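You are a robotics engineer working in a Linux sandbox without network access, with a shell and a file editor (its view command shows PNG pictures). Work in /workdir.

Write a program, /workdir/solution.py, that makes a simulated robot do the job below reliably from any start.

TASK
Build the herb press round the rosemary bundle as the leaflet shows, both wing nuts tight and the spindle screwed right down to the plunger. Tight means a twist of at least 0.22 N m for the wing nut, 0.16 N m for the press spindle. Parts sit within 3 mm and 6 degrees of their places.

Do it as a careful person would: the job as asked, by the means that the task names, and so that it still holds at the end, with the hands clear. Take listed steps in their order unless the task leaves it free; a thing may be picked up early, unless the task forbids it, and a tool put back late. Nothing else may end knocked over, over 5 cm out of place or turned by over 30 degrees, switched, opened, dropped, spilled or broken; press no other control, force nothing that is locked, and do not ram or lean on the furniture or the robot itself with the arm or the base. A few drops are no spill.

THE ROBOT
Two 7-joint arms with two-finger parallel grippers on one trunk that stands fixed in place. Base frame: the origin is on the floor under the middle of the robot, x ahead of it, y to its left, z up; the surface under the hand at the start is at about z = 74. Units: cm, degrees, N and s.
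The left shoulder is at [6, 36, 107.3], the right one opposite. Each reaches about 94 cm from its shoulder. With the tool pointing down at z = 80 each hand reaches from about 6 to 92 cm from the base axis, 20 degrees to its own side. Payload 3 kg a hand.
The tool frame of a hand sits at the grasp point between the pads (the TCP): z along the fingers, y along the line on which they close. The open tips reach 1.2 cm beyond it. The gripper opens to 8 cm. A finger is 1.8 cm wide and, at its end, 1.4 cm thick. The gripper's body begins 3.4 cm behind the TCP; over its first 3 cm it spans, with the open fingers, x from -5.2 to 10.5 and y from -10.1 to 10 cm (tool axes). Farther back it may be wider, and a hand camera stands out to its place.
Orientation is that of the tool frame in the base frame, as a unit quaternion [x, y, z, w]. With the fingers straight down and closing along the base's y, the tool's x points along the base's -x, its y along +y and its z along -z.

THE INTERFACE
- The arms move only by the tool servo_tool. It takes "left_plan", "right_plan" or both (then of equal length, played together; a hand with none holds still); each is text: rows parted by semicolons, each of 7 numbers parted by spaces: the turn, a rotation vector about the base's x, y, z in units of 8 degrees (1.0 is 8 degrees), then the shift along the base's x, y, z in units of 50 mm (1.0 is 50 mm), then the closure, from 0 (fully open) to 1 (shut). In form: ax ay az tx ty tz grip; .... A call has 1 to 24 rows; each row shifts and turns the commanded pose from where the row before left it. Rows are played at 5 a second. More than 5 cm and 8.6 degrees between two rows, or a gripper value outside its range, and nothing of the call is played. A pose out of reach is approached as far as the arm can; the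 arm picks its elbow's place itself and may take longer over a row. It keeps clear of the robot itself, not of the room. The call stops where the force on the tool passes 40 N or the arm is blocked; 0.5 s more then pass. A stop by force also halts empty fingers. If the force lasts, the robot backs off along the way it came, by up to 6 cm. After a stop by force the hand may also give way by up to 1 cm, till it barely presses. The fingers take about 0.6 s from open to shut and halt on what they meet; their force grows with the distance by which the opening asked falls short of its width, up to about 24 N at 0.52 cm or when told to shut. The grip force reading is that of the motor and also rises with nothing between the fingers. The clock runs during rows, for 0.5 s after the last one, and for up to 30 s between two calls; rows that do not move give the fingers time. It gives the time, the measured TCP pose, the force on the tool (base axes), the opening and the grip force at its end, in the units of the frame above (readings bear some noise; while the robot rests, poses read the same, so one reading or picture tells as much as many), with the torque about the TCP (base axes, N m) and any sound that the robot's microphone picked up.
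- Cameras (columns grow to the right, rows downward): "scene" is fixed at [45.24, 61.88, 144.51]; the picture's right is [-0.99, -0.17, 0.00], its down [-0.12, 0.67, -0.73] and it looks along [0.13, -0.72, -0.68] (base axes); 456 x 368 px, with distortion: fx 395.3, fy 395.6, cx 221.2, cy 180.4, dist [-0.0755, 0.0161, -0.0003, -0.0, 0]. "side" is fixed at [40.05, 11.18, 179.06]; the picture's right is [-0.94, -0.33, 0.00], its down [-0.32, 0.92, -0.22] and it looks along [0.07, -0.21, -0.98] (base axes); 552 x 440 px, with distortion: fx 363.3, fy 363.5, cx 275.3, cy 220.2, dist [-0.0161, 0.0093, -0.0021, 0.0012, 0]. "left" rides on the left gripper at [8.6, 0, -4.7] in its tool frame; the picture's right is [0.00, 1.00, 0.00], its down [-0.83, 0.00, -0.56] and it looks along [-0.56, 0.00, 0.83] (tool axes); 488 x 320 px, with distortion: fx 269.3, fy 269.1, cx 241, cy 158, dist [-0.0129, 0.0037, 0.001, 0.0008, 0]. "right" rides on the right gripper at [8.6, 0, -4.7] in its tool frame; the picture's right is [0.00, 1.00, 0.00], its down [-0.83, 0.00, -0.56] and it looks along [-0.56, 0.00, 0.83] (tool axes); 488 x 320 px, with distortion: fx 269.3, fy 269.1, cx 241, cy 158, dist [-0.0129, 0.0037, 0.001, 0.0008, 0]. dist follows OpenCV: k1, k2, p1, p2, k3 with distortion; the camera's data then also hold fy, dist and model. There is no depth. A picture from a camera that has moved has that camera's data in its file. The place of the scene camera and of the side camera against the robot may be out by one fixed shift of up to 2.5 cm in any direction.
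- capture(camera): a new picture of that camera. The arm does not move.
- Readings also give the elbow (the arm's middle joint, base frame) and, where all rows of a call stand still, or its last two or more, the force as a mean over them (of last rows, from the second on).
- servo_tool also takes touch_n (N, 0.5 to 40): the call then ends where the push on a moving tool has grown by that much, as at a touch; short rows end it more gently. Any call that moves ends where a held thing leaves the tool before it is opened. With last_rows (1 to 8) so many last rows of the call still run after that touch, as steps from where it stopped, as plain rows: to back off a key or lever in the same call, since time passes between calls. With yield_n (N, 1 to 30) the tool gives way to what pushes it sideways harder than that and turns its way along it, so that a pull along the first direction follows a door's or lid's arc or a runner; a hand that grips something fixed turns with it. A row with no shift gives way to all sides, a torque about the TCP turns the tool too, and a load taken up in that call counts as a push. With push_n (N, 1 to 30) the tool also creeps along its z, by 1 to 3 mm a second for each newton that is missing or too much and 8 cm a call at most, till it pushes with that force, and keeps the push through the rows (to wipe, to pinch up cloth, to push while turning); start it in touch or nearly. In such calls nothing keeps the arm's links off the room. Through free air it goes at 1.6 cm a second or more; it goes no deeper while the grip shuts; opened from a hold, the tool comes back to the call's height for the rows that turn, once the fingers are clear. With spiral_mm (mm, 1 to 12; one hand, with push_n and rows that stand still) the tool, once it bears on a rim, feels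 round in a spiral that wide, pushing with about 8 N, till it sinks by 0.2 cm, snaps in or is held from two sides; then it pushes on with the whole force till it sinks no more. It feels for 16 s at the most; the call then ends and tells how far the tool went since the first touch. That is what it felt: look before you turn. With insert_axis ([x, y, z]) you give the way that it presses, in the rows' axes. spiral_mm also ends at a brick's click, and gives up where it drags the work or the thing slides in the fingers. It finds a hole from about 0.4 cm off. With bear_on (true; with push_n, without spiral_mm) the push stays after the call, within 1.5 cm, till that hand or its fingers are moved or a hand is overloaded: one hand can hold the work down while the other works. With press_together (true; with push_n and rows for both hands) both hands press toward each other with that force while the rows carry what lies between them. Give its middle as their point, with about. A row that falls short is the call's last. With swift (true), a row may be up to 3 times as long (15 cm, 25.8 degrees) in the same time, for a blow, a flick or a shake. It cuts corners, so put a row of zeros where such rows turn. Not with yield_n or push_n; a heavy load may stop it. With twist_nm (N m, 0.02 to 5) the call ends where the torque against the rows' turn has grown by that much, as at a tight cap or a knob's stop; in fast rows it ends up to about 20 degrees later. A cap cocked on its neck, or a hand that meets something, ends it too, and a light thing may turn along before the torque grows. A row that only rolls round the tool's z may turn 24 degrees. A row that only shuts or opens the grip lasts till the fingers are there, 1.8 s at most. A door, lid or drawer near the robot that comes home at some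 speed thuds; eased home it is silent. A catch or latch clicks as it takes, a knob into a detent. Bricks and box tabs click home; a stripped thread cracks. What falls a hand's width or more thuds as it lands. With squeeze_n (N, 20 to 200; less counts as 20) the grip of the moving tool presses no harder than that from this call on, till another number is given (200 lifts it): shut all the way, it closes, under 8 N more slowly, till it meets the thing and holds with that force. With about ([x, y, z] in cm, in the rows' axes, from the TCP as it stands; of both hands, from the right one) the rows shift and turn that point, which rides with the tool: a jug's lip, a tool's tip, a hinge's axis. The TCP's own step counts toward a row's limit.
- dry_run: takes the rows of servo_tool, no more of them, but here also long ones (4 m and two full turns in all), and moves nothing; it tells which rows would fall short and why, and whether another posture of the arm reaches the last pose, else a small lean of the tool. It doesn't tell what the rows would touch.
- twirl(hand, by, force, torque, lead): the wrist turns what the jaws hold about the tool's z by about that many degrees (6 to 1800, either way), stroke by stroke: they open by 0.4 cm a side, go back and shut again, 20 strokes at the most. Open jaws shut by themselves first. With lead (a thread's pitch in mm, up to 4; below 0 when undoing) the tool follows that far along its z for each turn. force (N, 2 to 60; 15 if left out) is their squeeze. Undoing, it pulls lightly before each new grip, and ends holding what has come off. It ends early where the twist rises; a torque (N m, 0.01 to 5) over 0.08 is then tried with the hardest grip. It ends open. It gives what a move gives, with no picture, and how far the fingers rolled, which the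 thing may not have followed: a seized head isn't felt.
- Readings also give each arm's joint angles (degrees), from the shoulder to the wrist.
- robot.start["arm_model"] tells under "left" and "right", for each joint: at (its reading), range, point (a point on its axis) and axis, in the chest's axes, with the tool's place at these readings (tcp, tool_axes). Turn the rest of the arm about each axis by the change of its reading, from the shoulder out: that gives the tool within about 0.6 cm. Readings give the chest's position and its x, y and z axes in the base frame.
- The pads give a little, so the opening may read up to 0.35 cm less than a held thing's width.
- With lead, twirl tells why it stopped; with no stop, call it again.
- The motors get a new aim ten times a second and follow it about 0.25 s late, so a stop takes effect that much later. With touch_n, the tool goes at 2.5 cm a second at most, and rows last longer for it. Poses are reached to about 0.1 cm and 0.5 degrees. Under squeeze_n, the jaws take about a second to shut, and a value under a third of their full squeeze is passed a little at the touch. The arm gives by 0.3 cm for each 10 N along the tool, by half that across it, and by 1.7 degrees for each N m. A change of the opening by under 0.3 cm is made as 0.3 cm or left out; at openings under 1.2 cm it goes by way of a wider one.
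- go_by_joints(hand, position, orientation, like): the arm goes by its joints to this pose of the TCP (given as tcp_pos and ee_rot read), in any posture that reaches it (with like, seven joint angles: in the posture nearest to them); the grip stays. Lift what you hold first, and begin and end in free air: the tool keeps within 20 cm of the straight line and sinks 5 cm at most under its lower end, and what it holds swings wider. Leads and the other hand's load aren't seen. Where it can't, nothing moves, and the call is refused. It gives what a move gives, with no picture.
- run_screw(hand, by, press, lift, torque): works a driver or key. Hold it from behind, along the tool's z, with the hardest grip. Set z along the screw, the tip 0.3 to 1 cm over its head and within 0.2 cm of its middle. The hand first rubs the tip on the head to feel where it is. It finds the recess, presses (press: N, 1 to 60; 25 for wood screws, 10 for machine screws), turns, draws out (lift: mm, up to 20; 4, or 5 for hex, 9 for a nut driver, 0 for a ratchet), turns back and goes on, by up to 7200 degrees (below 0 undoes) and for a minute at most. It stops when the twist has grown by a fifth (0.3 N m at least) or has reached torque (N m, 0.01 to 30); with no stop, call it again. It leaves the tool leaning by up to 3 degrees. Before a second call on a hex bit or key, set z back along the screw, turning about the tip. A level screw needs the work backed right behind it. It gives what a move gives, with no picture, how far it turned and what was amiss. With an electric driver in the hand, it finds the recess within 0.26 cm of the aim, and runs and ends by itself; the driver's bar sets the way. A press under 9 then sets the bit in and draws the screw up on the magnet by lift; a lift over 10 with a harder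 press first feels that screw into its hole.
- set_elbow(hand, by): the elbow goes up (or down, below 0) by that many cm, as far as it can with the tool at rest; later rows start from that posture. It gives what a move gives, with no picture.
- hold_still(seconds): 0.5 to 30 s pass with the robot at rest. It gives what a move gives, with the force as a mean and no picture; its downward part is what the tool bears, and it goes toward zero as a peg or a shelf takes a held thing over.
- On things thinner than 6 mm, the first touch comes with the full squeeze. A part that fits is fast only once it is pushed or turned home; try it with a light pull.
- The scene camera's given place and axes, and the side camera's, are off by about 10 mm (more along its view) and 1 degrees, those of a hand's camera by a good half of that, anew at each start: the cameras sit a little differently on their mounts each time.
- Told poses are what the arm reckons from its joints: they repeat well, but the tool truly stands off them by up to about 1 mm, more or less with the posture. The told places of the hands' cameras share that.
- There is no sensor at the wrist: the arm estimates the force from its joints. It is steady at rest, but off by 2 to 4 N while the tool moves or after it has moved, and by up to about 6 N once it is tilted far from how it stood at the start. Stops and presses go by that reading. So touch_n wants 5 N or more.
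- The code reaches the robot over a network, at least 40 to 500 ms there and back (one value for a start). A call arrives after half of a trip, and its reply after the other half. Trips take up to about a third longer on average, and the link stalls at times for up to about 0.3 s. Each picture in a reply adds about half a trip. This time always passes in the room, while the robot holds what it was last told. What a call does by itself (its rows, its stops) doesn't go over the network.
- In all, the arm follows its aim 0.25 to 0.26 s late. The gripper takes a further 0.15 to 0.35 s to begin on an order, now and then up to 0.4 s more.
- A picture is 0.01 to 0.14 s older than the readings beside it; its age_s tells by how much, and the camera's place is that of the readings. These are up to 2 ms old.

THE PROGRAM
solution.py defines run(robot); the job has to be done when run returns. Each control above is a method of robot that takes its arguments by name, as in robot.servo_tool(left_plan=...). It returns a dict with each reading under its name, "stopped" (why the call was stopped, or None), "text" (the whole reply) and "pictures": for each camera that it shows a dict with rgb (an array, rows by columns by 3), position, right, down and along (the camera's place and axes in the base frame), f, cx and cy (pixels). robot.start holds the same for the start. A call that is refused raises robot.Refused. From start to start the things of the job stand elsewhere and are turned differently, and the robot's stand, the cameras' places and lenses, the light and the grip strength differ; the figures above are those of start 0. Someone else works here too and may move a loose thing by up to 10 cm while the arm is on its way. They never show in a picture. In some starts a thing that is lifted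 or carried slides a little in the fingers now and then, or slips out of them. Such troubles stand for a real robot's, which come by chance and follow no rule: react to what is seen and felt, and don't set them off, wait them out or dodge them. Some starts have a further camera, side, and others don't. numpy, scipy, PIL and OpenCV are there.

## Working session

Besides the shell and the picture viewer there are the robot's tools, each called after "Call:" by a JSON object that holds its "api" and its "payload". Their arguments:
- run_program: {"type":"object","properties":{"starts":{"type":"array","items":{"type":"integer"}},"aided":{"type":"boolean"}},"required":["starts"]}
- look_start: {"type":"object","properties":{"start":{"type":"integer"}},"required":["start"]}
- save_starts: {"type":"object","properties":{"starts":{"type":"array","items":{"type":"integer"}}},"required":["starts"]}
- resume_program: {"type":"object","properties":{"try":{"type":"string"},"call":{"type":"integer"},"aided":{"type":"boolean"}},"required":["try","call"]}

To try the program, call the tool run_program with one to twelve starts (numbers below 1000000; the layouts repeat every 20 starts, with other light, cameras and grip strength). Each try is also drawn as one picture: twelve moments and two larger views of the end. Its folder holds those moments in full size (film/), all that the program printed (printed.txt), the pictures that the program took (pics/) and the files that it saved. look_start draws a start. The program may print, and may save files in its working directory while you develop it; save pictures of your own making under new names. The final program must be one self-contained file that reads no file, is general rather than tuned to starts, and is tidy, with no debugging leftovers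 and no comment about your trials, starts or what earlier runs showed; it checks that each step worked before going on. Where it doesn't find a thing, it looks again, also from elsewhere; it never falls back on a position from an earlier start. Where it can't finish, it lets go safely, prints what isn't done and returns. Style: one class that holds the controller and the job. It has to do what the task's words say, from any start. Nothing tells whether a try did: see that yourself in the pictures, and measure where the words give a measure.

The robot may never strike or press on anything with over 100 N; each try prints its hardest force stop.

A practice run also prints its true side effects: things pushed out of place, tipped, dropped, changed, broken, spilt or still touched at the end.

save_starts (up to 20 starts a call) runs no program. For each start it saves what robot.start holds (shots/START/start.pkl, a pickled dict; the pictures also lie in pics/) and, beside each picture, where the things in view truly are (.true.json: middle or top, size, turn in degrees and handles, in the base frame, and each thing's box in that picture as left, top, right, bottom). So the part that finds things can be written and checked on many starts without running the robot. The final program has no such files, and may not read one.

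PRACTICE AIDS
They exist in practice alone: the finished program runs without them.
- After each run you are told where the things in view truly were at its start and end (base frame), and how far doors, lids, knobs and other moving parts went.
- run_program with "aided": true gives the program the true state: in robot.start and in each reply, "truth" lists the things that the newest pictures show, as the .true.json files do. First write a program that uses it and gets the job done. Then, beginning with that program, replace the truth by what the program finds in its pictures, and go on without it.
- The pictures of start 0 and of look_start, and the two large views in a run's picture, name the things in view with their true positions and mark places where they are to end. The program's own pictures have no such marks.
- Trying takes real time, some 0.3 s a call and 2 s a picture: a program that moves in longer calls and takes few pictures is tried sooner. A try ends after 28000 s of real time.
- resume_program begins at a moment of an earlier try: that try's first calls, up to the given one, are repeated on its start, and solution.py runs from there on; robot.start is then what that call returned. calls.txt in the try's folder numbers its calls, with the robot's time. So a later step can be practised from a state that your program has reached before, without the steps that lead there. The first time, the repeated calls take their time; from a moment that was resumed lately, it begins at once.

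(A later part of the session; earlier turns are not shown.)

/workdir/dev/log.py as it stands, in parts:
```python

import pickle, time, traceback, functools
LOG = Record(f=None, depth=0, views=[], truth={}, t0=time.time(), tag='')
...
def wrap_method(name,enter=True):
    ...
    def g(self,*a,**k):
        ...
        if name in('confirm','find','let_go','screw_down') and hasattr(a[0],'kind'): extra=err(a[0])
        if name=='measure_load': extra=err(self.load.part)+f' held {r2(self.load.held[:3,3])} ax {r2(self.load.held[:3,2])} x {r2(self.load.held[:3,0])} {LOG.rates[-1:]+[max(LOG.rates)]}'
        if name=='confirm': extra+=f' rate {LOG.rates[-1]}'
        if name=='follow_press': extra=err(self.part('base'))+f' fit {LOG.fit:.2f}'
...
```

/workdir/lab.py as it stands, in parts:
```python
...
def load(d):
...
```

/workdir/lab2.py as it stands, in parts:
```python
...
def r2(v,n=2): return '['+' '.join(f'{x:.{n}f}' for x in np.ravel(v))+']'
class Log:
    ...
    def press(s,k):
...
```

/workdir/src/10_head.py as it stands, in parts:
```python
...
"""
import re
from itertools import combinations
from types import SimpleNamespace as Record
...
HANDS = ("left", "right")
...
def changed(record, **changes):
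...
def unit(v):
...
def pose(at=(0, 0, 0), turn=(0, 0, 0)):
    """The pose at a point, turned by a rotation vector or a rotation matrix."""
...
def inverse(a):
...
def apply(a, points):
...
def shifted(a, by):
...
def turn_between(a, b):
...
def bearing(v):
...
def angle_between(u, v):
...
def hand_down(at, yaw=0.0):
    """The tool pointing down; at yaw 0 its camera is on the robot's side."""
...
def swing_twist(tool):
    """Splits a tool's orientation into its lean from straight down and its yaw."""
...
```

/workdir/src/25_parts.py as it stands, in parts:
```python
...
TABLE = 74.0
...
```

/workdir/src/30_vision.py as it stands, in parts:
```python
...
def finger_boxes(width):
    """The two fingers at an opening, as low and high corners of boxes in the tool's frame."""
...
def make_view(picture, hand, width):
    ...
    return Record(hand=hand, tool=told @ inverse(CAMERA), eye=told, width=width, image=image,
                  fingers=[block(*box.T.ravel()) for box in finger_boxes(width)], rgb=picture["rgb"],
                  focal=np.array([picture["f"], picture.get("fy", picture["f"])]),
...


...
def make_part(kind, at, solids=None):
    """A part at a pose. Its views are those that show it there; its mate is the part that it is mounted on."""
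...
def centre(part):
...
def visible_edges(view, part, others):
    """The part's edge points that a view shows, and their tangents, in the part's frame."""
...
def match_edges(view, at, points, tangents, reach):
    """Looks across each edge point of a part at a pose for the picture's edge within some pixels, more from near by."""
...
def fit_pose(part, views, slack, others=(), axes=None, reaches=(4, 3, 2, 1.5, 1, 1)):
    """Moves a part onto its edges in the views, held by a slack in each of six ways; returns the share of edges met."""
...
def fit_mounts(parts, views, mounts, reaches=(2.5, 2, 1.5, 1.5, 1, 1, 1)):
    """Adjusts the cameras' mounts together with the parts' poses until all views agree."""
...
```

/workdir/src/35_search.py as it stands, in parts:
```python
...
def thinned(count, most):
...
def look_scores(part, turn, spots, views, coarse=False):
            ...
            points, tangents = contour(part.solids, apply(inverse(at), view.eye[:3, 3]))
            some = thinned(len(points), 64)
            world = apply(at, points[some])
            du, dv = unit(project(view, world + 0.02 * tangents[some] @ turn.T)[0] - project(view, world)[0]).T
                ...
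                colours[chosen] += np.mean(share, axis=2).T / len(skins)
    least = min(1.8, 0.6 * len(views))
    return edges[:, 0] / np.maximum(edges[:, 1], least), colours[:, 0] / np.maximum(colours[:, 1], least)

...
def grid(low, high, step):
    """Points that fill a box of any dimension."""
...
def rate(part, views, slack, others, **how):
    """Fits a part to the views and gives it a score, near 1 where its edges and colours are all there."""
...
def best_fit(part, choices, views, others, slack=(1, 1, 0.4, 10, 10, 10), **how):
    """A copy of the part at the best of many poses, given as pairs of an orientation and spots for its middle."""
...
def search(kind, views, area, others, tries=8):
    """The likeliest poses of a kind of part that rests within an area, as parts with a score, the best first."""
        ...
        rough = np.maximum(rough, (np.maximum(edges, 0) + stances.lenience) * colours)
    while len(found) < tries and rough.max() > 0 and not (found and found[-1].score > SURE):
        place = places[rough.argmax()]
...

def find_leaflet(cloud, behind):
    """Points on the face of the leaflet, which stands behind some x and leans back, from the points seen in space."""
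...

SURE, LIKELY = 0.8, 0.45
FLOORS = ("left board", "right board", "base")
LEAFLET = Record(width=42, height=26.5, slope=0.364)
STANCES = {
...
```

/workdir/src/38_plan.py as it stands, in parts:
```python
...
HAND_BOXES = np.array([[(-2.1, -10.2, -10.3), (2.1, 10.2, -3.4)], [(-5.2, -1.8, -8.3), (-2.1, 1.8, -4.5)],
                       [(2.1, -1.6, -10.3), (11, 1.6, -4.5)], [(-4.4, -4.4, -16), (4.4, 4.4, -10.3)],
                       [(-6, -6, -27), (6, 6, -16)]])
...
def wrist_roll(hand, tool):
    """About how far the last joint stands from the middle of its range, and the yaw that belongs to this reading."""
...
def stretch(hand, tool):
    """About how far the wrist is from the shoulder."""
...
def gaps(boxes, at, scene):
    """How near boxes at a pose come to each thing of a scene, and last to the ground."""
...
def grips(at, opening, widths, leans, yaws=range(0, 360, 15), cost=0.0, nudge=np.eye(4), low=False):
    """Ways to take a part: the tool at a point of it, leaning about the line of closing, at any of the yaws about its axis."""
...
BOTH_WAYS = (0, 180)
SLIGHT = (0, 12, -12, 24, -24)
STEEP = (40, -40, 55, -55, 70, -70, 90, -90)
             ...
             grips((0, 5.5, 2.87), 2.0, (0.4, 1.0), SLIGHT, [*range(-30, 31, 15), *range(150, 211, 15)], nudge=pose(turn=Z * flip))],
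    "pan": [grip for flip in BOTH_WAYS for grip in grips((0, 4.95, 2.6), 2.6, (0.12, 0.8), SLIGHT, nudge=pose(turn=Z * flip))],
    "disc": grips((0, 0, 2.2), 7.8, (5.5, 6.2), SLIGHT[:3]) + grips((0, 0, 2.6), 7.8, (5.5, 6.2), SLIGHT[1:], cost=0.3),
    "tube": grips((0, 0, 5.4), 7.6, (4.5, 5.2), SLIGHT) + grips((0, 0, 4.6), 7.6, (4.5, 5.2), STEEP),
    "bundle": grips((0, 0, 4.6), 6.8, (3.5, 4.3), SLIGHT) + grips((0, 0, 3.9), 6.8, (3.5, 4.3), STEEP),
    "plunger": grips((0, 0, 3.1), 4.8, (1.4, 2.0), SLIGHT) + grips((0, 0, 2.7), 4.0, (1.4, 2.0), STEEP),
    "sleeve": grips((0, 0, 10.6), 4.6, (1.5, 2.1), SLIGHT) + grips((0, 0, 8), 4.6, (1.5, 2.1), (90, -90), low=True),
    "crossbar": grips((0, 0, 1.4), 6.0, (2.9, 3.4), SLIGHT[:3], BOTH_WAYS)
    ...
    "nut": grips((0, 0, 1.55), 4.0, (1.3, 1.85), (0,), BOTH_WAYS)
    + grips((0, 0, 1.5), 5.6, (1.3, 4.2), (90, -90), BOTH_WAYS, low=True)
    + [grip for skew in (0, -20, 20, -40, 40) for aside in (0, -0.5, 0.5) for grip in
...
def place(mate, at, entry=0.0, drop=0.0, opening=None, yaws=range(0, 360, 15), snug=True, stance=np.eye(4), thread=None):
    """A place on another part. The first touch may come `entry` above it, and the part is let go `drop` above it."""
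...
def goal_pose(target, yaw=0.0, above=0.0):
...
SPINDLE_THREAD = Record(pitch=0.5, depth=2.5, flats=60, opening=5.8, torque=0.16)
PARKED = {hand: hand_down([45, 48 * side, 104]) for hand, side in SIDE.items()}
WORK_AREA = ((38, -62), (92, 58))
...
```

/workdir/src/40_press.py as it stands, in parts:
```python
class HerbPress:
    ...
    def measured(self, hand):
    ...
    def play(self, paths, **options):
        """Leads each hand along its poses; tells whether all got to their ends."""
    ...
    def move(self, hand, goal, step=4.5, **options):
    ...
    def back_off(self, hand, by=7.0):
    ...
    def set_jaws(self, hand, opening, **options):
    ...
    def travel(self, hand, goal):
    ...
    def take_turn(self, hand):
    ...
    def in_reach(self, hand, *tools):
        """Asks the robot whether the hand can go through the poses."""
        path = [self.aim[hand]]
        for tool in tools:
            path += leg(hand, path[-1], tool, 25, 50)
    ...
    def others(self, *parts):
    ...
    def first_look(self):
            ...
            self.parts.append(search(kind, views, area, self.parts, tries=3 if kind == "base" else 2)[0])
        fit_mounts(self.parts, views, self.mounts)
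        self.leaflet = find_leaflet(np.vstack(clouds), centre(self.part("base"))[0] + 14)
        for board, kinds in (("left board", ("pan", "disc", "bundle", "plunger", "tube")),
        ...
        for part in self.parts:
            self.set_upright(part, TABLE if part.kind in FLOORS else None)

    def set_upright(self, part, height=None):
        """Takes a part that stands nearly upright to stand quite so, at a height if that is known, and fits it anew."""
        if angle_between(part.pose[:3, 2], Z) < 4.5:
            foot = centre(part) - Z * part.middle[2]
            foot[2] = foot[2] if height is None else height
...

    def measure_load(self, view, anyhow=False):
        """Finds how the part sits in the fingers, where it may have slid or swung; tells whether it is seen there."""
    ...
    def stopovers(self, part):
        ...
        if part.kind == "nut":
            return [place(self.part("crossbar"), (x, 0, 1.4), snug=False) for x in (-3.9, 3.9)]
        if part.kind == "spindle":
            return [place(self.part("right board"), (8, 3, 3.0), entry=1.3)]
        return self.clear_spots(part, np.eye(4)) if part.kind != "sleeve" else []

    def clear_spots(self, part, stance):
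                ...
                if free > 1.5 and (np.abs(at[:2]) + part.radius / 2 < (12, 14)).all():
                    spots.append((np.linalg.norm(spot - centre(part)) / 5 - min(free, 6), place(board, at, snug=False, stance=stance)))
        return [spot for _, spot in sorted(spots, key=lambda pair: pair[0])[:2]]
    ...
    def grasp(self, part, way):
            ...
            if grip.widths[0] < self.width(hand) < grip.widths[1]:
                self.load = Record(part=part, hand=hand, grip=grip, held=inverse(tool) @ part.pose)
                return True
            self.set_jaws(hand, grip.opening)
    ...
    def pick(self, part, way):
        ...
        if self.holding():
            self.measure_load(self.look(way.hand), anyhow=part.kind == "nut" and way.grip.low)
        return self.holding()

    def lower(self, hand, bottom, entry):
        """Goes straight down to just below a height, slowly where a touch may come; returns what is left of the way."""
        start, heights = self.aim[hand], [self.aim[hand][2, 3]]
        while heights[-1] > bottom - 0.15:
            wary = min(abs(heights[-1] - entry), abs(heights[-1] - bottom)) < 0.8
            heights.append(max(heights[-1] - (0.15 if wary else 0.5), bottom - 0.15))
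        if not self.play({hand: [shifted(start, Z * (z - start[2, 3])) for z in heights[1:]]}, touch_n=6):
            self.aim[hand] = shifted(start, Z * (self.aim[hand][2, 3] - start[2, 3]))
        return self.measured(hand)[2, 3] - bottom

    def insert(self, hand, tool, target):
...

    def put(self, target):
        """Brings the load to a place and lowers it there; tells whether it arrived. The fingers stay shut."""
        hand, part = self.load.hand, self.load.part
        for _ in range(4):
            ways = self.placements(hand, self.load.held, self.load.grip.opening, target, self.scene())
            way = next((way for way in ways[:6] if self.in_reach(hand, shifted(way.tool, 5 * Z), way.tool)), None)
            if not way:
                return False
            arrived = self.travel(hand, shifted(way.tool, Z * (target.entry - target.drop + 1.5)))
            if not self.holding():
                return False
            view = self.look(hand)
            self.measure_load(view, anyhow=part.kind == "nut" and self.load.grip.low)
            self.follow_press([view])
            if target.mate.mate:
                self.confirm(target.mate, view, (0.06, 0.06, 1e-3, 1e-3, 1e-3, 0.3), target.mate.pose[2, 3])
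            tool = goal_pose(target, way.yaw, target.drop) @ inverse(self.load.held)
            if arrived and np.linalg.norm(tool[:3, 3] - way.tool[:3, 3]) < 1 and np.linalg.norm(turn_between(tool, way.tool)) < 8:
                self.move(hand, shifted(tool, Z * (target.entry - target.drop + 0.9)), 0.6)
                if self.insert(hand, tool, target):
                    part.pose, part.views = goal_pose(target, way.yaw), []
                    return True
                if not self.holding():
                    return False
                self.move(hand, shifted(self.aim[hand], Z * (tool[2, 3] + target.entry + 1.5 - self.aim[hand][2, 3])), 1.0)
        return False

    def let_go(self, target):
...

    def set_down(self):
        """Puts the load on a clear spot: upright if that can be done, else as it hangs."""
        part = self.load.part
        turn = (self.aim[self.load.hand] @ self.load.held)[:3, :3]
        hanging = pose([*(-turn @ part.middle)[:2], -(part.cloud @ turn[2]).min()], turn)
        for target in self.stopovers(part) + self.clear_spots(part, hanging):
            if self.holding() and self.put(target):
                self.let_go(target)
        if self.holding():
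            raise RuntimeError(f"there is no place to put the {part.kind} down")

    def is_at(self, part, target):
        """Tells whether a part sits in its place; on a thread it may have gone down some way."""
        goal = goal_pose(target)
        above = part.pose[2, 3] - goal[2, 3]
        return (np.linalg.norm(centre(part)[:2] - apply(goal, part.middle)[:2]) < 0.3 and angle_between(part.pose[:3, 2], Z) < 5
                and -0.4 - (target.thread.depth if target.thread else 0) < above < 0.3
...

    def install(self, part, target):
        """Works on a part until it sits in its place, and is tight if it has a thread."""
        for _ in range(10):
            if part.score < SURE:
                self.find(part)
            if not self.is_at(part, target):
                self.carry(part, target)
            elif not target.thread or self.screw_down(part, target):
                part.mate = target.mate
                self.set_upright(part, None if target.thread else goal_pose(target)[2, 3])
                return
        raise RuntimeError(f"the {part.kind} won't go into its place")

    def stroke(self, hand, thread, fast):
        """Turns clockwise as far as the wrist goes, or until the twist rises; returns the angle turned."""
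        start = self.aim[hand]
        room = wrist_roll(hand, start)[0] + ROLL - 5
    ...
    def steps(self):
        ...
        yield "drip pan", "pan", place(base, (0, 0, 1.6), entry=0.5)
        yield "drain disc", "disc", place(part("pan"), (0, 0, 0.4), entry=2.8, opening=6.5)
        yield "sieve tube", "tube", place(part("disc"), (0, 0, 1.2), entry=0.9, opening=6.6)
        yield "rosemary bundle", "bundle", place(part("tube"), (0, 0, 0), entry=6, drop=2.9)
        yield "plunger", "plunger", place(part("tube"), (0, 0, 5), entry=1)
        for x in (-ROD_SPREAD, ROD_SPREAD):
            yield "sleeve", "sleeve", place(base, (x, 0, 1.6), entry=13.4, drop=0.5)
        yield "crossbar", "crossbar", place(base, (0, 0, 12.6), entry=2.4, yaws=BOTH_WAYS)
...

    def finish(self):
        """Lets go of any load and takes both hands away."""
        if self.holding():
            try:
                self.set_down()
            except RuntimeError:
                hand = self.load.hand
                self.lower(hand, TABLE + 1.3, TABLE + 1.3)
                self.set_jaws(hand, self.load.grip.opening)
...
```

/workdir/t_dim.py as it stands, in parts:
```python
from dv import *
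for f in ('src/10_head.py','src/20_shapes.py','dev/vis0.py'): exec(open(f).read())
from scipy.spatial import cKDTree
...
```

```bash
cd /workdir && python - <<'EOF'
def sub(path, pairs):
    s=open(path).read()
    for a,b in pairs:
        assert s.count(a)==1,(path,a,s.count(a))
        s=s.replace(a,b)
    open(path,'w').write(s)
open('ed.py','w').write('''def sub(path, *pairs):
    s=open(path).read()
    for a,b in pairs:
        assert s.count(a)==1,(path,a,s.count(a))
        s=s.replace(a,b)
    open(path,'w').write(s)
def method(path,name,text):
    import re
    s=open(path).read()
    m=re.search(r'^( *)def '+name+r'\\(.*?(?=^\\1(def |# |class )|^(def |[A-Z_]+[ ,])|\\Z)',s,re.S|re.M); assert m,name
    old=m.group(0); tail=old[len(old.rstrip('\\n')):]
    s=s[:m.start()]+(text.strip('\\n')+tail if text.strip() else '')+s[m.end():]
    open(path,'w').write(s)
''')
EOF
python - <<'EOF'
from ed import *
sub('src/10_head.py',('import re\n',''))
sub('dev/log.py',('import pickle, time','import re, pickle, time'))
sub('src/30_vision.py',(', rgb=picture["rgb"],',','))
sub('src/35_search.py',
('''            some = thinned(len(points), 64)
''','''            if not len(points):
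                continue
            some = thinned(len(points), 64)
'''),
('least = min(1.8, 0.6 * len(views))','least = np.clip(0.6 * len(views), 0.6, 1.8)'),
('while len(found) < tries and rough.max() > 0 and not (found and found[-1].score > SURE):','while not found or (len(found) < tries and rough.max() > 0 and found[-1].score <= SURE):'),
('''def find_leaflet(''','''def right_way_round(board, views):
    """The pose of a board, turned by half a turn if its stand is seen better that way."""
    poses = [board.pose @ pose(turn=Z * flip) for flip in (0, 180)]
    return max(poses, key=lambda at: fit_pose(make_part("stand", at, board.solids[1:2]), views, (0.2, 0.2, 0.1, 1, 1, 2)))


def slid(part, view):
    """A copy of a held part, moved along the pads to where the picture shows it, as its weight may have done."""
    down = -unit(Z - view.tool[:3, 1] * view.tool[2, 1])

    def merit(trial):
        rate(trial, [view], (0.05, 0.05, 0.12, 0.2, 0.3, 1.5), (), axes=view.tool, reaches=(2, 1.5, 1))
        points, tangents = visible_edges(view, trial, ())
        if not len(points):
            return 0
        match = match_edges(view, trial.pose, points, tangents, 1)
        across = np.abs(unit(match.pull) @ down)
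        return 0.5 * trial.score + match.met @ across / max(across.sum(), 5) - 0.04 * np.linalg.norm(centre(trial) - centre(part))

    return max((changed(part, pose=shifted(part.pose, down * by)) for by in np.arange(-1.5, 2.6, 0.25)), key=merit)


def swung(part, view, anyhow):
    """A copy of a held part at the best of the poses to which it may have swung, or tumbled anyhow, between the pads."""
    tool, held = view.tool, inverse(view.tool) @ part.pose
    swings = [pose(turn=[0, y, z]) for y in range(-48, 49, 8) for z in ((0, -20, 20, -40, 40) if anyhow else (0,))]
    rolls = [pose(turn=Z * roll) for roll in (range(0, 180, 20) if anyhow else (0,))]
    slides = grid((-1.5, 0, -0.9), (1.5, 0, 1.5), 0.3) @ tool[:3, :3].T
    poses = [tool @ swing @ held @ roll for swing in swings for roll in rolls]
    return best_fit(part, [(at[:3, :3], apply(at, part.middle) + slides) for at in poses], [view], (), LOOSE[anyhow], axes=tool)


def find_leaflet('''),
('''SURE, LIKELY = 0.8, 0.45
''','''SURE, LIKELY = 0.8, 0.45
LOOSE = {False: (0.25, 0.05, 0.25, 1.5, 6, 1.5), True: (0.3, 0.15, 0.3, 10, 10, 10)}
'''))
sub('src/38_plan.py',
('grips((0, 4.95, 2.6), 2.6,','grips((0, 4.95, 2.2), 2.6,'),
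('grips((0, 0, 5.4), 7.6, (4.5, 5.2), SLIGHT)','grips((0, 0, 4.6), 7.6, (4.5, 5.2), SLIGHT)'),
('grips((0, 0, 4.6), 6.8, (3.5, 4.3), SLIGHT) + grips((0, 0, 3.9), 6.8, (3.5, 4.3), STEEP)','grips((0, 0, 3.9), 6.8, (3.5, 4.3), SLIGHT + STEEP)'),
('grips((0, 0, 4.6), 7.6, (4.5, 5.2), SLIGHT) + grips((0, 0, 4.6), 7.6, (4.5, 5.2), STEEP)','grips((0, 0, 4.6), 7.6, (4.5, 5.2), SLIGHT + STEEP)'),
('grips((0, 0, 3.1), 4.8, (1.4, 2.0), SLIGHT)','grips((0, 0, 2.6), 4.8, (1.4, 2.0), SLIGHT)'),
('grips((0, 0, 10.6), 4.6,','grips((0, 0, 9.2), 4.6,'),
)
P='src/40_press.py'
sub(P,
('''        """Asks the robot whether the hand can go through the poses."""
''','''        """Asks the robot whether the hand can go through the poses."""
        self.take_turn(hand)
'''),
('''        fit_mounts(self.parts, views, self.mounts)
        self.leaflet''','''        self.part("right board").pose = right_way_round(self.part("right board"), views)
        fit_mounts(self.parts, views, self.mounts)
        self.leaflet'''),
('''            self.set_upright(part, TABLE if part.kind in FLOORS else None)

    def set_up''','''            self.set_upright(part)
            part.score *= 0.6 if part.kind == "nut" else 1

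    def set_up'''),
('''        if angle_between(part.pose[:3, 2], Z) < 4.5:
''','''        height = TABLE if part.kind in FLOORS else height
        if angle_between(part.pose[:3, 2], Z) < 4.5:
'''),
('''        self.set_upright(part, TABLE if part.kind in FLOORS else None)

    def confirm''','''        self.set_upright(part)

    def confirm'''),
('''held=inverse(tool) @ part.pose)
                return True''','''held=inverse(tool) @ part.pose, stance=part.pose[:3, :3])
                return True'''),
('''            self.measure_load(self.look(way.hand), anyhow=part.kind == "nut" and way.grip.low)''','''            self.measure_load(self.look(way.hand))'''),
('''entry=2.8, opening=6.5)''','''entry=1.1, drop=0.3, opening=6.5)'''),
('''entry=6, drop=2.9)''','''entry=6, drop=3.7)'''),
('''(0, 0, 5), entry=1)''','''(0, 0, 5), entry=1, drop=0.1)'''),
('''entry=13.4, drop=0.5)''','''entry=13.4, drop=1.8)'''),
('''place(board, at, snug=False, stance=stance)''','''place(board, at, 0.3, 0.3, snug=False, stance=stance)'''),
)
method(P,'measure_load','''
    def measure_load(self, view):
        """Finds how the part sits in the fingers, where it may have slid or swung; tells whether it is seen there."""
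        part, anyhow = self.load.part, self.load.part.kind == "nut" and self.load.grip.low
        part.pose = view.tool @ self.load.held
        best = slid(part, view)
        free = changed(best)
        if rate(free, [view], LOOSE[anyhow], (), axes=view.tool) > best.score + 0.15:
            best = free
        if best.score < SURE:
            other = swung(part, view, anyhow)
            best = other if other.score > best.score + 0.15 else best
        if best.score > LIKELY and np.linalg.norm(apply(best.pose, part.cloud) - apply(part.pose, part.cloud), axis=1).max() > 0.22:
            part.pose, self.load.held = best.pose, inverse(view.tool) @ best.pose
        return best.score > LIKELY
''')
method(P,'insert','''
    def insert(self, hand, tool, target, taps):
        """Lowers the load into its place, tapping round for the opening where it meets a rim; tells whether it went in."""
        bottom, entry = tool[2, 3], tool[2, 3] - target.drop + target.entry
        enough = max(bottom + (0.25 if target.snug else 0.6), entry - 0.6)
        for aside in taps:
            self.move(hand, shifted(tool, aside + Z * (entry + 0.6 - bottom)), 0.4, touch_n=8)
            for _ in range(2):
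                if self.holding() and self.aim[hand][2, 3] > bottom + 0.25:
                    self.lower(hand, bottom, entry)
            if not self.holding() or not enough < self.aim[hand][2, 3] < entry + 0.4:
                break
        return self.holding() and self.aim[hand][2, 3] <= enough
''')
method(P,'lower','''
    def lower(self, hand, bottom, entry):
        """Goes straight down to just below a height or to a touch, slowly where one is expected."""
        start, heights = self.aim[hand], [self.aim[hand][2, 3]]
        while heights[-1] > bottom - 0.15:
            wary = min(abs(heights[-1] - entry), abs(heights[-1] - bottom)) < 0.8
            heights.append(max(heights[-1] - (0.15 if wary else 0.45), bottom - 0.15))
        self.play({hand: [shifted(start, Z * (z - start[2, 3])) for z in heights[1:]]}, touch_n=6)
        self.aim[hand] = shifted(start, Z * (self.measured(hand)[2, 3] - start[2, 3]))
''')
method(P,'put','''
    def put(self, target):
        """Brings the load to a place and lowers it there; tells whether it arrived. The fingers stay shut."""
        hand, part, hover = self.load.hand, self.load.part, Z * (target.entry - target.drop + 2.5)
        for attempt in range(4):
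            ways = self.placements(hand, self.load.held, self.load.grip.opening, target, self.scene())
            way = next((way for way in ways[:6] if self.in_reach(hand, shifted(way.tool, hover), way.tool)), None)
            if not way:
                return False
            arrived = self.travel(hand, shifted(way.tool, hover))
            view = self.look(hand)
            if not self.holding() or not self.measure_load(view):
                return False
            self.follow_press([view])
            if attempt and target.mate.mate:
                self.confirm(target.mate, view, (0.1, 0.1, 1e-3, 1e-3, 1e-3, 0.3), target.mate.pose[2, 3])
            tool = goal_pose(target, way.yaw, target.drop) @ inverse(self.load.held)
            if arrived and np.linalg.norm(tool[:3, 3] - way.tool[:3, 3]) < 1.8 and np.linalg.norm(turn_between(tool, way.tool)) < 8:
                self.move(hand, shifted(tool, hover), 0.6)
                if self.insert(hand, tool, target, TAPS[:5 if attempt and target.snug else 1]):
                    part.pose, part.views = goal_pose(target, way.yaw), []
                    return True
                if not self.holding():
                    return False
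                self.move(hand, shifted(self.aim[hand], Z * max(tool[2, 3] + hover[2] - self.aim[hand][2, 3], 1)), 1.0)
        return False
''')
method(P,'set_down','''
    def set_down(self):
        """Puts the load on a clear spot: upright if that can be done, else as it lay, else by touch alone."""
        hand, part, turn = self.load.hand, self.load.part, self.load.stance
        spots = self.clear_spots(part, pose([*(-turn @ part.middle)[:2], -(part.cloud @ turn[2]).min()], turn))
        for target in self.stopovers(part) + spots:
            if self.holding() and self.put(target):
                self.let_go(target)
        if self.holding():
            spot = goal_pose(spots[0])[:3, 3] if spots else centre(self.part(f"{hand} board"))
            self.travel(hand, hand_down(spot + Z * (2 * part.radius + 2), swing_twist(self.aim[hand])[1]))
            self.lower(hand, spot[2] + 1.4, spot[2] + 2.5)
            self.set_jaws(hand, self.load.grip.opening)
            part.pose, part.score, self.load = self.aim[hand] @ self.load.held, 0, None
            self.back_off(hand)
''')
method(P,'install','''
    def install(self, part, target):
        """Works on a part until it sits in its place, and is tight if it has a thread."""
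        for _ in range(12):
            if part.score < SURE:
                self.find(part)
            if not self.is_at(part, target):
                self.carry(part, target)
            elif not target.thread or self.screw_down(part, target):
                part.mate, goal = target.mate, goal_pose(target)
                self.set_upright(part, None if target.thread else goal[2, 3])
                off = (goal - part.pose)[:3, 3] * [1, 1, 0]
                part.pose = shifted(part.pose, unit(off) * min(np.linalg.norm(off), 0.12))
                return
        raise RuntimeError(f"the {part.kind} won't go into its place")
''')
method(P,'finish','''
    def finish(self):
        """Puts any load down and takes both hands away."""
        if self.holding():
            self.set_down()
        for hand in HANDS:
            self.travel(hand, PARKED[hand])
''')
sub('src/38_plan.py',('PARKED = {','TAPS = 0.15 * np.array([0 * X, X, -X, Y, -Y])\nPARKED = {'))
sub('dev/log.py',("if name=='confirm': extra","if name=='lower': extra=f'left {self.aim[a[0]][2,3]-a[1]:.2f}'\n        if name=='confirm': extra"),("{LOG.rates[-1:]+[max(LOG.rates)]}","{max(LOG.rates)}"))
EOF
cat > t9.py <<'EOF'
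from lab2 import *
for run,k in (('016_start5',68),('016_start2',63)):
    L=Log(run); P=L.press(k); b=P.part('right board'); b.pose=b.pose@pose(turn=Z*180)
    nut=[p for p in P.parts if p.kind=='nut'][0]; P.parts=[p for p in P.parts if p.kind!='nut']+[nut]; c=centre(nut)
    for yaw in range(0,360,45):
        T=pose(turn=Z*yaw)@pose(turn=X*90); nut.pose=shifted(T,[c[0],c[1],75.62]-apply(T,nut.middle))
        t0=time.time(); ups=P.pickups(nut); out=[]
        for w in ups[:3]:
            held=inverse(w.tool)@nut.pose
            e=[P.placements(w.hand,held,w.grip.opening,s,P.scene(nut)) for s in P.stopovers(nut)]
            out.append(f"{w.hand[0]} lean {w.grip.lean} c {w.cost:.1f} roll {wrist_roll(w.hand,w.tool)[0]:.0f} -> {[(len(x),round(float(x[0].cost),1),round(bearing(x[0].tool[:,2]))) if x else 0 for x in e]}")
        print(yaw,len(ups),*out,round(time.time()-t0,1),sep=' | ')
EOF
python t9.py
```

```text
0 | 29 | r lean 90 c 2.7 roll 49 -> [0, 0] | r lean -90 c 3.0 roll -131 -> [0, 0] | r lean 90 c 3.7 roll 49 -> [0, 0] | 0.3
45 | 35 | r lean -90 c 2.7 roll -86 -> [0, 0] | r lean 90 c 2.8 roll 94 -> [0, 0] | r lean -90 c 3.8 roll -86 -> [0, 0] | 0.3
90 | 26 | r lean -90 c 2.7 roll -41 -> [0, 0] | r lean 90 c 3.1 roll 139 -> [0, 0] | r lean -90 c 3.7 roll -41 -> [0, 0] | 0.3
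135 | 19 | r lean -90 c 2.9 roll 4 -> [0, 0] | r lean -90 c 3.9 roll 4 -> [0, 0] | r lean -90 c 4.2 roll 24 -> [0, 0] | 0.3
180 | 29 | r lean -90 c 2.7 roll 49 -> [0, 0] | r lean 90 c 3.0 roll -131 -> [0, 0] | r lean -90 c 3.7 roll 49 -> [0, 0] | 0.3
225 | 35 | r lean 90 c 2.7 roll -86 -> [0, 0] | r lean -90 c 2.8 roll 94 -> [0, 0] | r lean 90 c 3.8 roll -86 -> [0, 0] | 0.3
270 | 29 | r lean 90 c 2.7 roll -41 -> [0, 0] | r lean -90 c 3.1 roll 139 -> [0, 0] | r lean 90 c 3.7 roll -41 -> [0, 0] | 0.3
315 | 22 | r lean 90 c 2.9 roll 4 -> [0, 0] | r lean 90 c 3.9 roll 4 -> [0, 0] | r lean 90 c 4.2 roll 24 -> [0, 0] | 0.3
0 | 44 | r lean 90 c 2.6 roll 25 -> [0, 0] | r lean 90 c 3.7 roll 25 -> [0, 0] | r lean 123 c 4.0 roll 3 -> [0, 0] | 0.3
45 | 65 | r lean 90 c 2.7 roll 70 -> [0, 0] | r lean -90 c 2.8 roll -110 -> [0, 0] | r lean 90 c 3.7 roll 70 -> [0, 0] | 0.4
90 | 73 | r lean -90 c 2.7 roll -65 -> [0, 0] | r lean 90 c 2.9 roll 115 -> [0, 0] | r lean -90 c 3.7 roll -65 -> [0, 0] | 0.4
135 | 50 | r lean -90 c 2.6 roll -20 -> [0, 0] | r lean -90 c 3.7 roll -20 -> [0, 0] | r lean -90 c 4.2 roll -0 -> [0, 0] | 0.4
180 | 44 | r lean -90 c 2.6 roll 24 -> [0, 0] | r lean -90 c 3.7 roll 25 -> [0, 0] | r lean -90 c 4.2 roll 5 -> [0, 0] | 0.4
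225 | 58 | r lean -90 c 2.7 roll 69 -> [0, 0] | r lean 90 c 2.8 roll -111 -> [0, 0] | r lean -90 c 3.7 roll 70 -> [0, 0] | 0.4
270 | 67 | r lean 90 c 2.7 roll -65 -> [0, 0] | r lean -90 c 2.9 roll 115 -> [0, 0] | r lean 90 c 3.7 roll -65 -> [0, 0] | 0.4
315 | 53 | r lean 90 c 2.6 roll -20 -> [0, 0] | r lean 90 c 3.7 roll -20 -> [0, 0] | r lean 90 c 4.2 roll -0 -> [0, 0] | 0.4
```

```bash
cd /workdir && cat > t9b.py <<'EOF'
from lab2 import *
L=Log('016_start5'); P=L.press(68); b=P.part('right board'); b.pose=b.pose@pose(turn=Z*180)
nut=[p for p in P.parts if p.kind=='nut'][0]; c=centre(nut)
T=pose(turn=Z*45)@pose(turn=X*90); nut.pose=shifted(T,[c[0],c[1],75.62]-apply(T,nut.middle))
ups=P.pickups(nut); scene=P.scene(nut); print(bearing(P.part('base').pose[:,0]),[p.kind for p in P.others(nut)])
for w in ups[:2]:
    held=inverse(w.tool)@nut.pose; print(held)
    s=P.stopovers(nut)[0]
    for yaw in range(0,360,45):
        tool=goal_pose(s,yaw)@inverse(held)
        print(yaw,r2(tool[:3,3],1),r2(tool[:3,2],1),r2(tool[:3,0],1),'roll %.0f'%wrist_roll('right',tool)[0],'str %.0f'%stretch('right',tool),r2(gaps(HAND_BOXES,tool,scene),1),r2(gaps(finger_boxes(5.6),tool,scene),1))
EOF
python t9b.py
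```

```text
139.8894205694234 ['base', 'left board', 'right board', 'pan', 'disc', 'bundle', 'plunger', 'tube', 'sleeve', 'sleeve', 'crossbar', 'spindle', 'nut']
[[-0.    0.   -1.    1.5 ]
 [ 1.   -0.    0.    0.  ]
 [-0.   -1.   -0.    0.41]
 [ 0.    0.    0.    1.  ]]
0 [61.3 -16.9 89.5] [0.6 0.8 -0.0] [-0.0 -0.0 -1.0] roll 19 str 40 [2.4 3.0 3.0 0.4 2.5 3.0 3.0 3.0 3.0 3.0 2.2 3.0 3.0 3.0 3.0] [0.0 3.0 3.0 3.0 3.0 3.0 2.9 3.0 1.9 3.0 0.1 3.0 3.0 3.0 12.9]
45 [61.6 -17.0 89.5] [-0.1 1.0 -0.0] [-0.0 -0.0 -1.0] roll 93 str 52 [0.6 3.0 3.0 2.7 3.0 3.0 3.0 3.0 0.8 3.0 0.0 3.0 3.0 3.0 3.0] [0.0 3.0 3.0 3.0 3.0 3.0 3.0 3.0 1.8 3.0 0.4 3.0 3.0 3.0 12.9]
90 [61.9 -16.8 89.5] [-0.8 0.6 -0.0] [-0.0 -0.0 -1.0] roll 130 str 69 [0.0 3.0 3.0 3.0 3.0 3.0 3.0 3.0 0.0 3.0 0.0 3.0 3.0 0.0 3.0] [2.6 3.0 3.0 3.0 3.0 3.0 3.0 3.0 2.8 3.0 1.3 3.0 3.0 3.0 12.9]
135 [62.0 -16.5 89.5] [-1.0 -0.1 0.0] [-0.0 -0.0 -1.0] roll 136 str 80 [0.7 3.0 3.0 2.6 3.0 3.0 3.0 3.0 0.8 3.0 0.0 3.0 3.0 0.0 3.0] [0.0 3.0 3.0 3.0 3.0 3.0 3.0 3.0 1.8 3.0 0.4 3.0 3.0 3.0 12.9]
180 [61.9 -16.2 89.5] [-0.6 -0.8 0.0] [-0.0 -0.0 -1.0] roll 134 str 77 [2.4 3.0 3.0 0.3 2.4 3.0 3.0 2.8 3.0 3.0 2.2 3.0 3.0 2.2 3.0] [0.0 3.0 3.0 3.0 3.0 3.0 2.9 3.0 1.9 3.0 0.1 3.0 3.0 3.0 12.9]
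225 [61.6 -16.1 89.5] [0.1 -1.0 0.0] [-0.0 -0.0 -1.0] roll 150 str 62 [0.0 3.0 3.0 0.0 0.4 0.3 0.1 0.0 3.0 0.8 0.0 3.0 3.0 3.0 3.0] [1.6 3.0 3.0 3.0 3.0 3.0 2.8 3.0 2.3 3.0 0.0 3.0 3.0 3.0 12.9]
270 [61.3 -16.3 89.5] [0.8 -0.6 0.0] [-0.0 -0.0 -1.0] roll -158 str 46 [0.0 3.0 3.0 0.0 0.4 0.0 0.0 0.0 3.0 0.0 0.0 3.0 3.0 3.0 3.0] [3.0 3.0 3.0 3.0 3.0 3.0 3.0 3.0 3.0 3.0 1.3 3.0 3.0 3.0 12.9]
315 [61.2 -16.6 89.5] [1.0 0.1 -0.0] [-0.0 -0.0 -1.0] roll -74 str 39 [0.0 3.0 3.0 0.0 0.4 0.6 0.5 0.1 3.0 0.8 0.0 3.0 3.0 3.0 3.0] [1.5 3.0 3.0 3.0 3.0 3.0 2.8 3.0 2.3 3.0 0.0 3.0 3.0 3.0 12.9]
[[ 0.   -0.    1.   -1.5 ]
 [-1.   -0.   -0.    0.  ]
 [-0.   -1.   -0.    0.41]
 [ 0.    0.    0.    1.  ]]
0 [61.3 -16.9 89.5] [0.6 0.8 -0.0] [0.0 0.0 1.0] roll -161 str 40 [3.0 3.0 3.0 3.0 3.0 3.0 3.0 3.0 3.0 3.0 2.2 3.0 3.0 3.0 8.7] [0.0 3.0 3.0 3.0 3.0 3.0 2.9 3.0 1.9 3.0 0.1 3.0 3.0 3.0 12.9]
45 [61.6 -17.0 89.5] [-0.1 1.0 -0.0] [0.0 0.0 1.0] roll -87 str 52 [0.6 3.0 3.0 3.0 3.0 3.0 3.0 3.0 0.8 3.0 0.0 3.0 3.0 3.0 8.7] [0.0 3.0 3.0 3.0 3.0 3.0 3.0 3.0 1.8 3.0 0.4 3.0 3.0 3.0 12.9]
90 [61.9 -16.8 89.5] [-0.8 0.6 -0.0] [0.0 0.0 1.0] roll -50 str 69 [0.0 3.0 3.0 3.0 3.0 3.0 3.0 3.0 0.0 3.0 0.0 3.0 3.0 0.0 8.7] [2.6 3.0 3.0 3.0 3.0 3.0 3.0 3.0 2.8 3.0 1.3 3.0 3.0 3.0 12.9]
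135 [62.0 -16.5 89.5] [-1.0 -0.1 0.0] [0.0 0.0 1.0] roll -44 str 80 [0.7 3.0 3.0 3.0 3.0 3.0 3.0 3.0 0.8 3.0 0.0 3.0 3.0 0.0 8.8] [0.0 3.0 3.0 3.0 3.0 3.0 3.0 3.0 1.8 3.0 0.4 3.0 3.0 3.0 12.9]
180 [61.9 -16.2 89.5] [-0.6 -0.8 0.0] [0.0 0.0 1.0] roll -46 str 77 [3.0 3.0 3.0 3.0 3.0 3.0 3.0 2.9 3.0 3.0 2.2 3.0 3.0 2.2 8.7] [0.0 3.0 3.0 3.0 3.0 3.0 2.9 3.0 1.9 3.0 0.1 3.0 3.0 3.0 12.9]
225 [61.6 -16.1 89.5] [0.1 -1.0 0.0] [0.0 0.0 1.0] roll -30 str 62 [0.0 3.0 3.0 3.0 3.0 2.2 1.2 1.1 3.0 0.8 0.0 3.0 3.0 3.0 8.7] [1.6 3.0 3.0 3.0 3.0 3.0 2.8 3.0 2.3 3.0 0.0 3.0 3.0 3.0 12.9]
270 [61.3 -16.3 89.5] [0.8 -0.6 0.0] [0.0 0.0 1.0] roll 22 str 46 [0.0 3.0 3.0 3.0 3.0 2.1 0.0 1.1 3.0 0.0 0.0 3.0 3.0 3.0 8.7] [3.0 3.0 3.0 3.0 3.0 3.0 3.0 3.0 3.0 3.0 1.3 3.0 3.0 3.0 12.9]
315 [61.2 -16.6 89.5] [1.0 0.1 -0.0] [0.0 0.0 1.0] roll 106 str 39 [0.0 3.0 3.0 3.0 3.0 2.3 1.4 1.1 3.0 0.8 0.0 3.0 3.0 3.0 8.8] [1.5 3.0 3.0 3.0 3.0 3.0 2.8 3.0 2.3 3.0 0.0 3.0 3.0 3.0 12.9]
```

```bash
cd /workdir && python - <<'EOF'
from ed import *
P='src/40_press.py'
sub(P,('(x, 0, 1.4), snug=False) for x in (-3.9, 3.9)]','(x, 0, 1.4), opening=4.5, snug=False) for x in (-3.2, 3.2)]'),
('''        return self.clear_spots(part, np.eye(4)) if part.kind != "sleeve" else []''','''        return self.clear_spots(part, np.eye(4)) if part.kind != "sleeve" else []'''),
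('place(board, at, 0.3, 0.3, snug=False, stance=stance)','place(board, at, 0.3, 0.3, yaws=range(90, 271, 15), snug=False, stance=stance)'),
('''                    spots.append((np.linalg.norm(spot - centre(part)) / 5 - min(free, 6), place(board, at, 0.3, 0.3, yaws=range(90, 271, 15), snug=False, stance=stance)))
''','''                    target = place(board, at, 0.3, 0.3, yaws=range(90, 271, 15), snug=False, stance=pose(turn=board.pose[:3, :3].T) @ stance)
                    spots.append((np.linalg.norm(spot - centre(part)) / 5 - min(free, 6), target))
'''))
sub('src/38_plan.py',('''(1.3, 4.2), (90, -90), BOTH_WAYS, low=True)''','''(1.3, 4.2), (90, -90, 70, -70), BOTH_WAYS, low=True)'''))
EOF
python t9.py | cut -c1-200
```

```text
0 | 31 | r lean 70 c 1.9 roll 63 -> [(4, 3.2, -84), (4, 3.3, 96)] | r lean -70 c 2.0 roll -117 -> [(3, 3.1, 6), (2, 3.2, 96)] | r lean 90 c 2.7 roll 49 -> [0, 0] | 0.3
45 | 36 | r lean -70 c 2.2 roll -77 -> [(3, 3.1, 6), (2, 3.2, 96)] | r lean -90 c 2.7 roll -86 -> [0, 0] | r lean 90 c 2.8 roll 94 -> [0, 0] | 0.3
90 | 27 | r lean -70 c 2.2 roll -42 -> [(3, 3.1, 6), (2, 3.2, 96)] | r lean -90 c 2.7 roll -41 -> [0, 0] | r lean 90 c 3.1 roll 139 -> [0, 0] | 0.3
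135 | 20 | r lean -70 c 2.2 roll -7 -> [(3, 3.1, 6), (2, 3.2, 96)] | r lean -90 c 2.9 roll 4 -> [0, 0] | r lean -90 c 3.9 roll 4 -> [0, 0] | 0.3
180 | 30 | r lean -70 c 1.9 roll 35 -> [(3, 3.1, 6), (2, 3.2, 96)] | r lean -90 c 2.7 roll 49 -> [0, 0] | r lean 90 c 3.0 roll -131 -> [0, 0] | 0.3
225 | 37 | r lean -70 c 1.7 roll 84 -> [(3, 3.1, 6), (2, 3.2, 96)] | r lean 70 c 1.9 roll -96 -> [(4, 3.2, -84), (4, 3.3, 96)] | r lean 90 c 2.7 roll -86 -> [0, 0] | 0.3
270 | 30 | r lean 70 c 1.9 roll -40 -> [(4, 3.2, -84), (4, 3.3, 96)] | r lean 90 c 2.7 roll -41 -> [0, 0] | r lean -90 c 3.1 roll 139 -> [0, 0] | 0.3
315 | 23 | r lean 70 c 2.1 roll 15 -> [(4, 3.2, -84), (4, 3.3, 96)] | r lean 90 c 2.9 roll 4 -> [0, 0] | r lean 90 c 3.9 roll 4 -> [0, 0] | 0.3
0 | 45 | r lean 70 c 2.2 roll 38 -> [(1, 3.8, -27), (1, 3.4, -27)] | r lean 90 c 2.6 roll 25 -> [(1, 1.1, 108), (1, 1.2, 108)] | r lean 90 c 3.7 roll 25 -> [0, 0] | 0.4
45 | 67 | r lean -70 c 2.4 roll -97 -> [(1, 3.7, 63), (1, 3.1, 63)] | r lean 90 c 2.7 roll 70 -> [(1, 1.1, 108), (1, 1.2, 108)] | r lean -90 c 2.8 roll -110 -> [0, 0] | 0.4
90 | 77 | r lean -70 c 1.9 roll -60 -> [(1, 3.7, 63), (1, 3.1, 63)] | r lean 70 c 2.3 roll 120 -> [(1, 3.8, -27), (1, 3.4, -27)] | r lean -90 c 2.7 roll -65 -> [0, 0] | 0.4
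135 | 53 | r lean -70 c 2.3 roll -26 -> [(1, 3.7, 63), (1, 3.1, 63)] | r lean -90 c 2.6 roll -20 -> [0, 0] | r lean -90 c 3.7 roll -20 -> [0, 0] | 0.4
180 | 46 | r lean -70 c 2.0 roll 11 -> [(1, 3.7, 63), (1, 3.1, 63)] | r lean -90 c 2.6 roll 24 -> [0, 0] | r lean -90 c 3.7 roll 25 -> [0, 0] | 0.3
225 | 62 | r lean -70 c 1.9 roll 57 -> [(1, 3.7, 63), (1, 3.1, 63)] | r lean 70 c 2.2 roll -123 -> [(1, 3.8, -27), (1, 3.4, -27)] | r lean -90 c 2.7 roll 69 -> [0, 0] | 0.4
270 | 71 | r lean 70 c 2.0 roll -70 -> [(1, 3.8, -27), (1, 3.4, -27)] | r lean -70 c 2.1 roll 110 -> [(1, 3.7, 63), (1, 3.1, 63)] | r lean 90 c 2.7 roll -65 -> [(1, 1.1, 108), (1, 1.2, 108)] | 0.4
315 | 55 | r lean 70 c 2.3 roll -14 -> [(1, 3.8, -27), (1, 3.4, -27)] | r lean 90 c 2.6 roll -20 -> [(1, 1.1, 108), (1, 1.2, 108)] | r lean 90 c 3.7 roll -20 -> [0, 0] | 0.4
```

```bash
cd /workdir && sed -i 's/for w in ups\[:2\]:/for w in [w for w in ups if abs(w.grip.lean)==90][:2]:/; s/finger_boxes(5.6)/finger_boxes(4.5)/; s/range(0,360,45)/(0,15,30,330,345,180)/' t9b.py && python t9b.py
```

```text
139.8894205694234 ['base', 'left board', 'right board', 'pan', 'disc', 'bundle', 'plunger', 'tube', 'sleeve', 'sleeve', 'crossbar', 'spindle', 'nut']
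[[-0.    0.   -1.    1.5 ]
 [ 1.   -0.    0.    0.  ]
 [-0.   -1.   -0.    0.41]
 [ 0.    0.    0.    1.  ]]
0 [60.8 -16.4 89.5] [0.6 0.8 -0.0] [-0.0 -0.0 -1.0] roll 18 str 40 [2.4 3.0 3.0 0.1 2.3 3.0 3.0 2.8 3.0 3.0 2.2 3.0 3.0 3.0 3.0] [0.5 3.0 3.0 3.0 3.0 3.0 2.9 3.0 1.9 3.0 0.1 3.0 3.0 3.0 12.9]
15 [60.9 -16.5 89.5] [0.4 0.9 -0.0] [-0.0 -0.0 -1.0] roll 46 str 42 [2.2 3.0 3.0 0.9 3.0 3.0 3.0 3.0 1.8 3.0 0.8 3.0 3.0 3.0 3.0] [0.0 3.0 3.0 3.0 3.0 3.0 3.0 3.0 1.8 3.0 0.2 3.0 3.0 3.0 12.9]
30 [61.0 -16.5 89.5] [0.2 1.0 -0.0] [-0.0 -0.0 -1.0] roll 71 str 46 [1.1 3.0 3.0 1.6 3.0 3.0 3.0 3.0 1.0 3.0 0.0 3.0 3.0 3.0 3.0] [0.0 3.0 3.0 3.0 3.0 3.0 3.0 3.0 1.8 3.0 0.2 3.0 3.0 3.0 12.9]
330 [60.7 -16.3 89.5] [0.9 0.4 -0.0] [-0.0 -0.0 -1.0] roll -44 str 39 [0.0 3.0 3.0 0.0 0.7 1.6 1.6 1.2 3.0 0.8 0.0 3.0 3.0 3.0 3.0] [1.1 3.0 3.0 3.0 3.0 3.0 2.8 3.0 2.1 3.0 0.0 3.0 3.0 3.0 12.9]
345 [60.7 -16.3 89.5] [0.8 0.6 -0.0] [-0.0 -0.0 -1.0] roll -12 str 39 [0.8 3.0 3.0 0.0 1.5 2.5 2.5 2.0 3.0 0.8 0.0 3.0 3.0 3.0 3.0] [0.5 3.0 3.0 3.0 3.0 3.0 2.9 3.0 2.0 3.0 0.1 3.0 3.0 3.0 12.9]
180 [61.3 -15.8 89.5] [-0.6 -0.8 0.0] [-0.0 -0.0 -1.0] roll 134 str 76 [2.4 3.0 3.0 0.0 2.1 3.0 2.8 2.5 3.0 2.9 2.2 3.0 3.0 2.8 3.0] [0.5 3.0 3.0 3.0 3.0 3.0 2.9 3.0 1.9 3.0 0.1 3.0 3.0 3.0 12.9]
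[[ 0.   -0.    1.   -1.5 ]
 [-1.   -0.   -0.    0.  ]
 [-0.   -1.   -0.    0.41]
 [ 0.    0.    0.    1.  ]]
0 [60.8 -16.4 89.5] [0.6 0.8 -0.0] [0.0 0.0 1.0] roll -162 str 40 [3.0 3.0 3.0 3.0 3.0 3.0 3.0 3.0 3.0 3.0 2.2 3.0 3.0 3.0 8.7] [0.5 3.0 3.0 3.0 3.0 3.0 2.9 3.0 1.9 3.0 0.1 3.0 3.0 3.0 12.9]
15 [60.9 -16.5 89.5] [0.4 0.9 -0.0] [0.0 0.0 1.0] roll -134 str 42 [2.2 3.0 3.0 3.0 3.0 3.0 3.0 3.0 1.8 3.0 0.8 3.0 3.0 3.0 8.7] [0.0 3.0 3.0 3.0 3.0 3.0 3.0 3.0 1.8 3.0 0.2 3.0 3.0 3.0 12.9]
30 [61.0 -16.5 89.5] [0.2 1.0 -0.0] [0.0 0.0 1.0] roll -109 str 46 [1.1 3.0 3.0 3.0 3.0 3.0 3.0 3.0 1.0 3.0 0.0 3.0 3.0 3.0 8.7] [0.0 3.0 3.0 3.0 3.0 3.0 3.0 3.0 1.8 3.0 0.2 3.0 3.0 3.0 12.9]
330 [60.7 -16.3 89.5] [0.9 0.4 -0.0] [0.0 0.0 1.0] roll 136 str 39 [0.0 3.0 3.0 3.0 3.0 2.9 2.0 1.6 3.0 0.8 0.0 3.0 3.0 3.0 8.8] [1.1 3.0 3.0 3.0 3.0 3.0 2.8 3.0 2.1 3.0 0.0 3.0 3.0 3.0 12.9]
345 [60.7 -16.3 89.5] [0.8 0.6 -0.0] [0.0 0.0 1.0] roll 168 str 39 [0.8 3.0 3.0 3.0 3.0 3.0 2.7 2.2 3.0 0.8 0.0 3.0 3.0 3.0 8.7] [0.5 3.0 3.0 3.0 3.0 3.0 2.9 3.0 2.0 3.0 0.1 3.0 3.0 3.0 12.9]
180 [61.3 -15.8 89.5] [-0.6 -0.8 0.0] [0.0 0.0 1.0] roll -46 str 76 [3.0 3.0 3.0 3.0 3.0 3.0 3.0 2.7 3.0 2.9 2.2 3.0 3.0 2.8 8.7] [0.5 3.0 3.0 3.0 3.0 3.0 2.9 3.0 1.9 3.0 0.1 3.0 3.0 3.0 12.9]
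```

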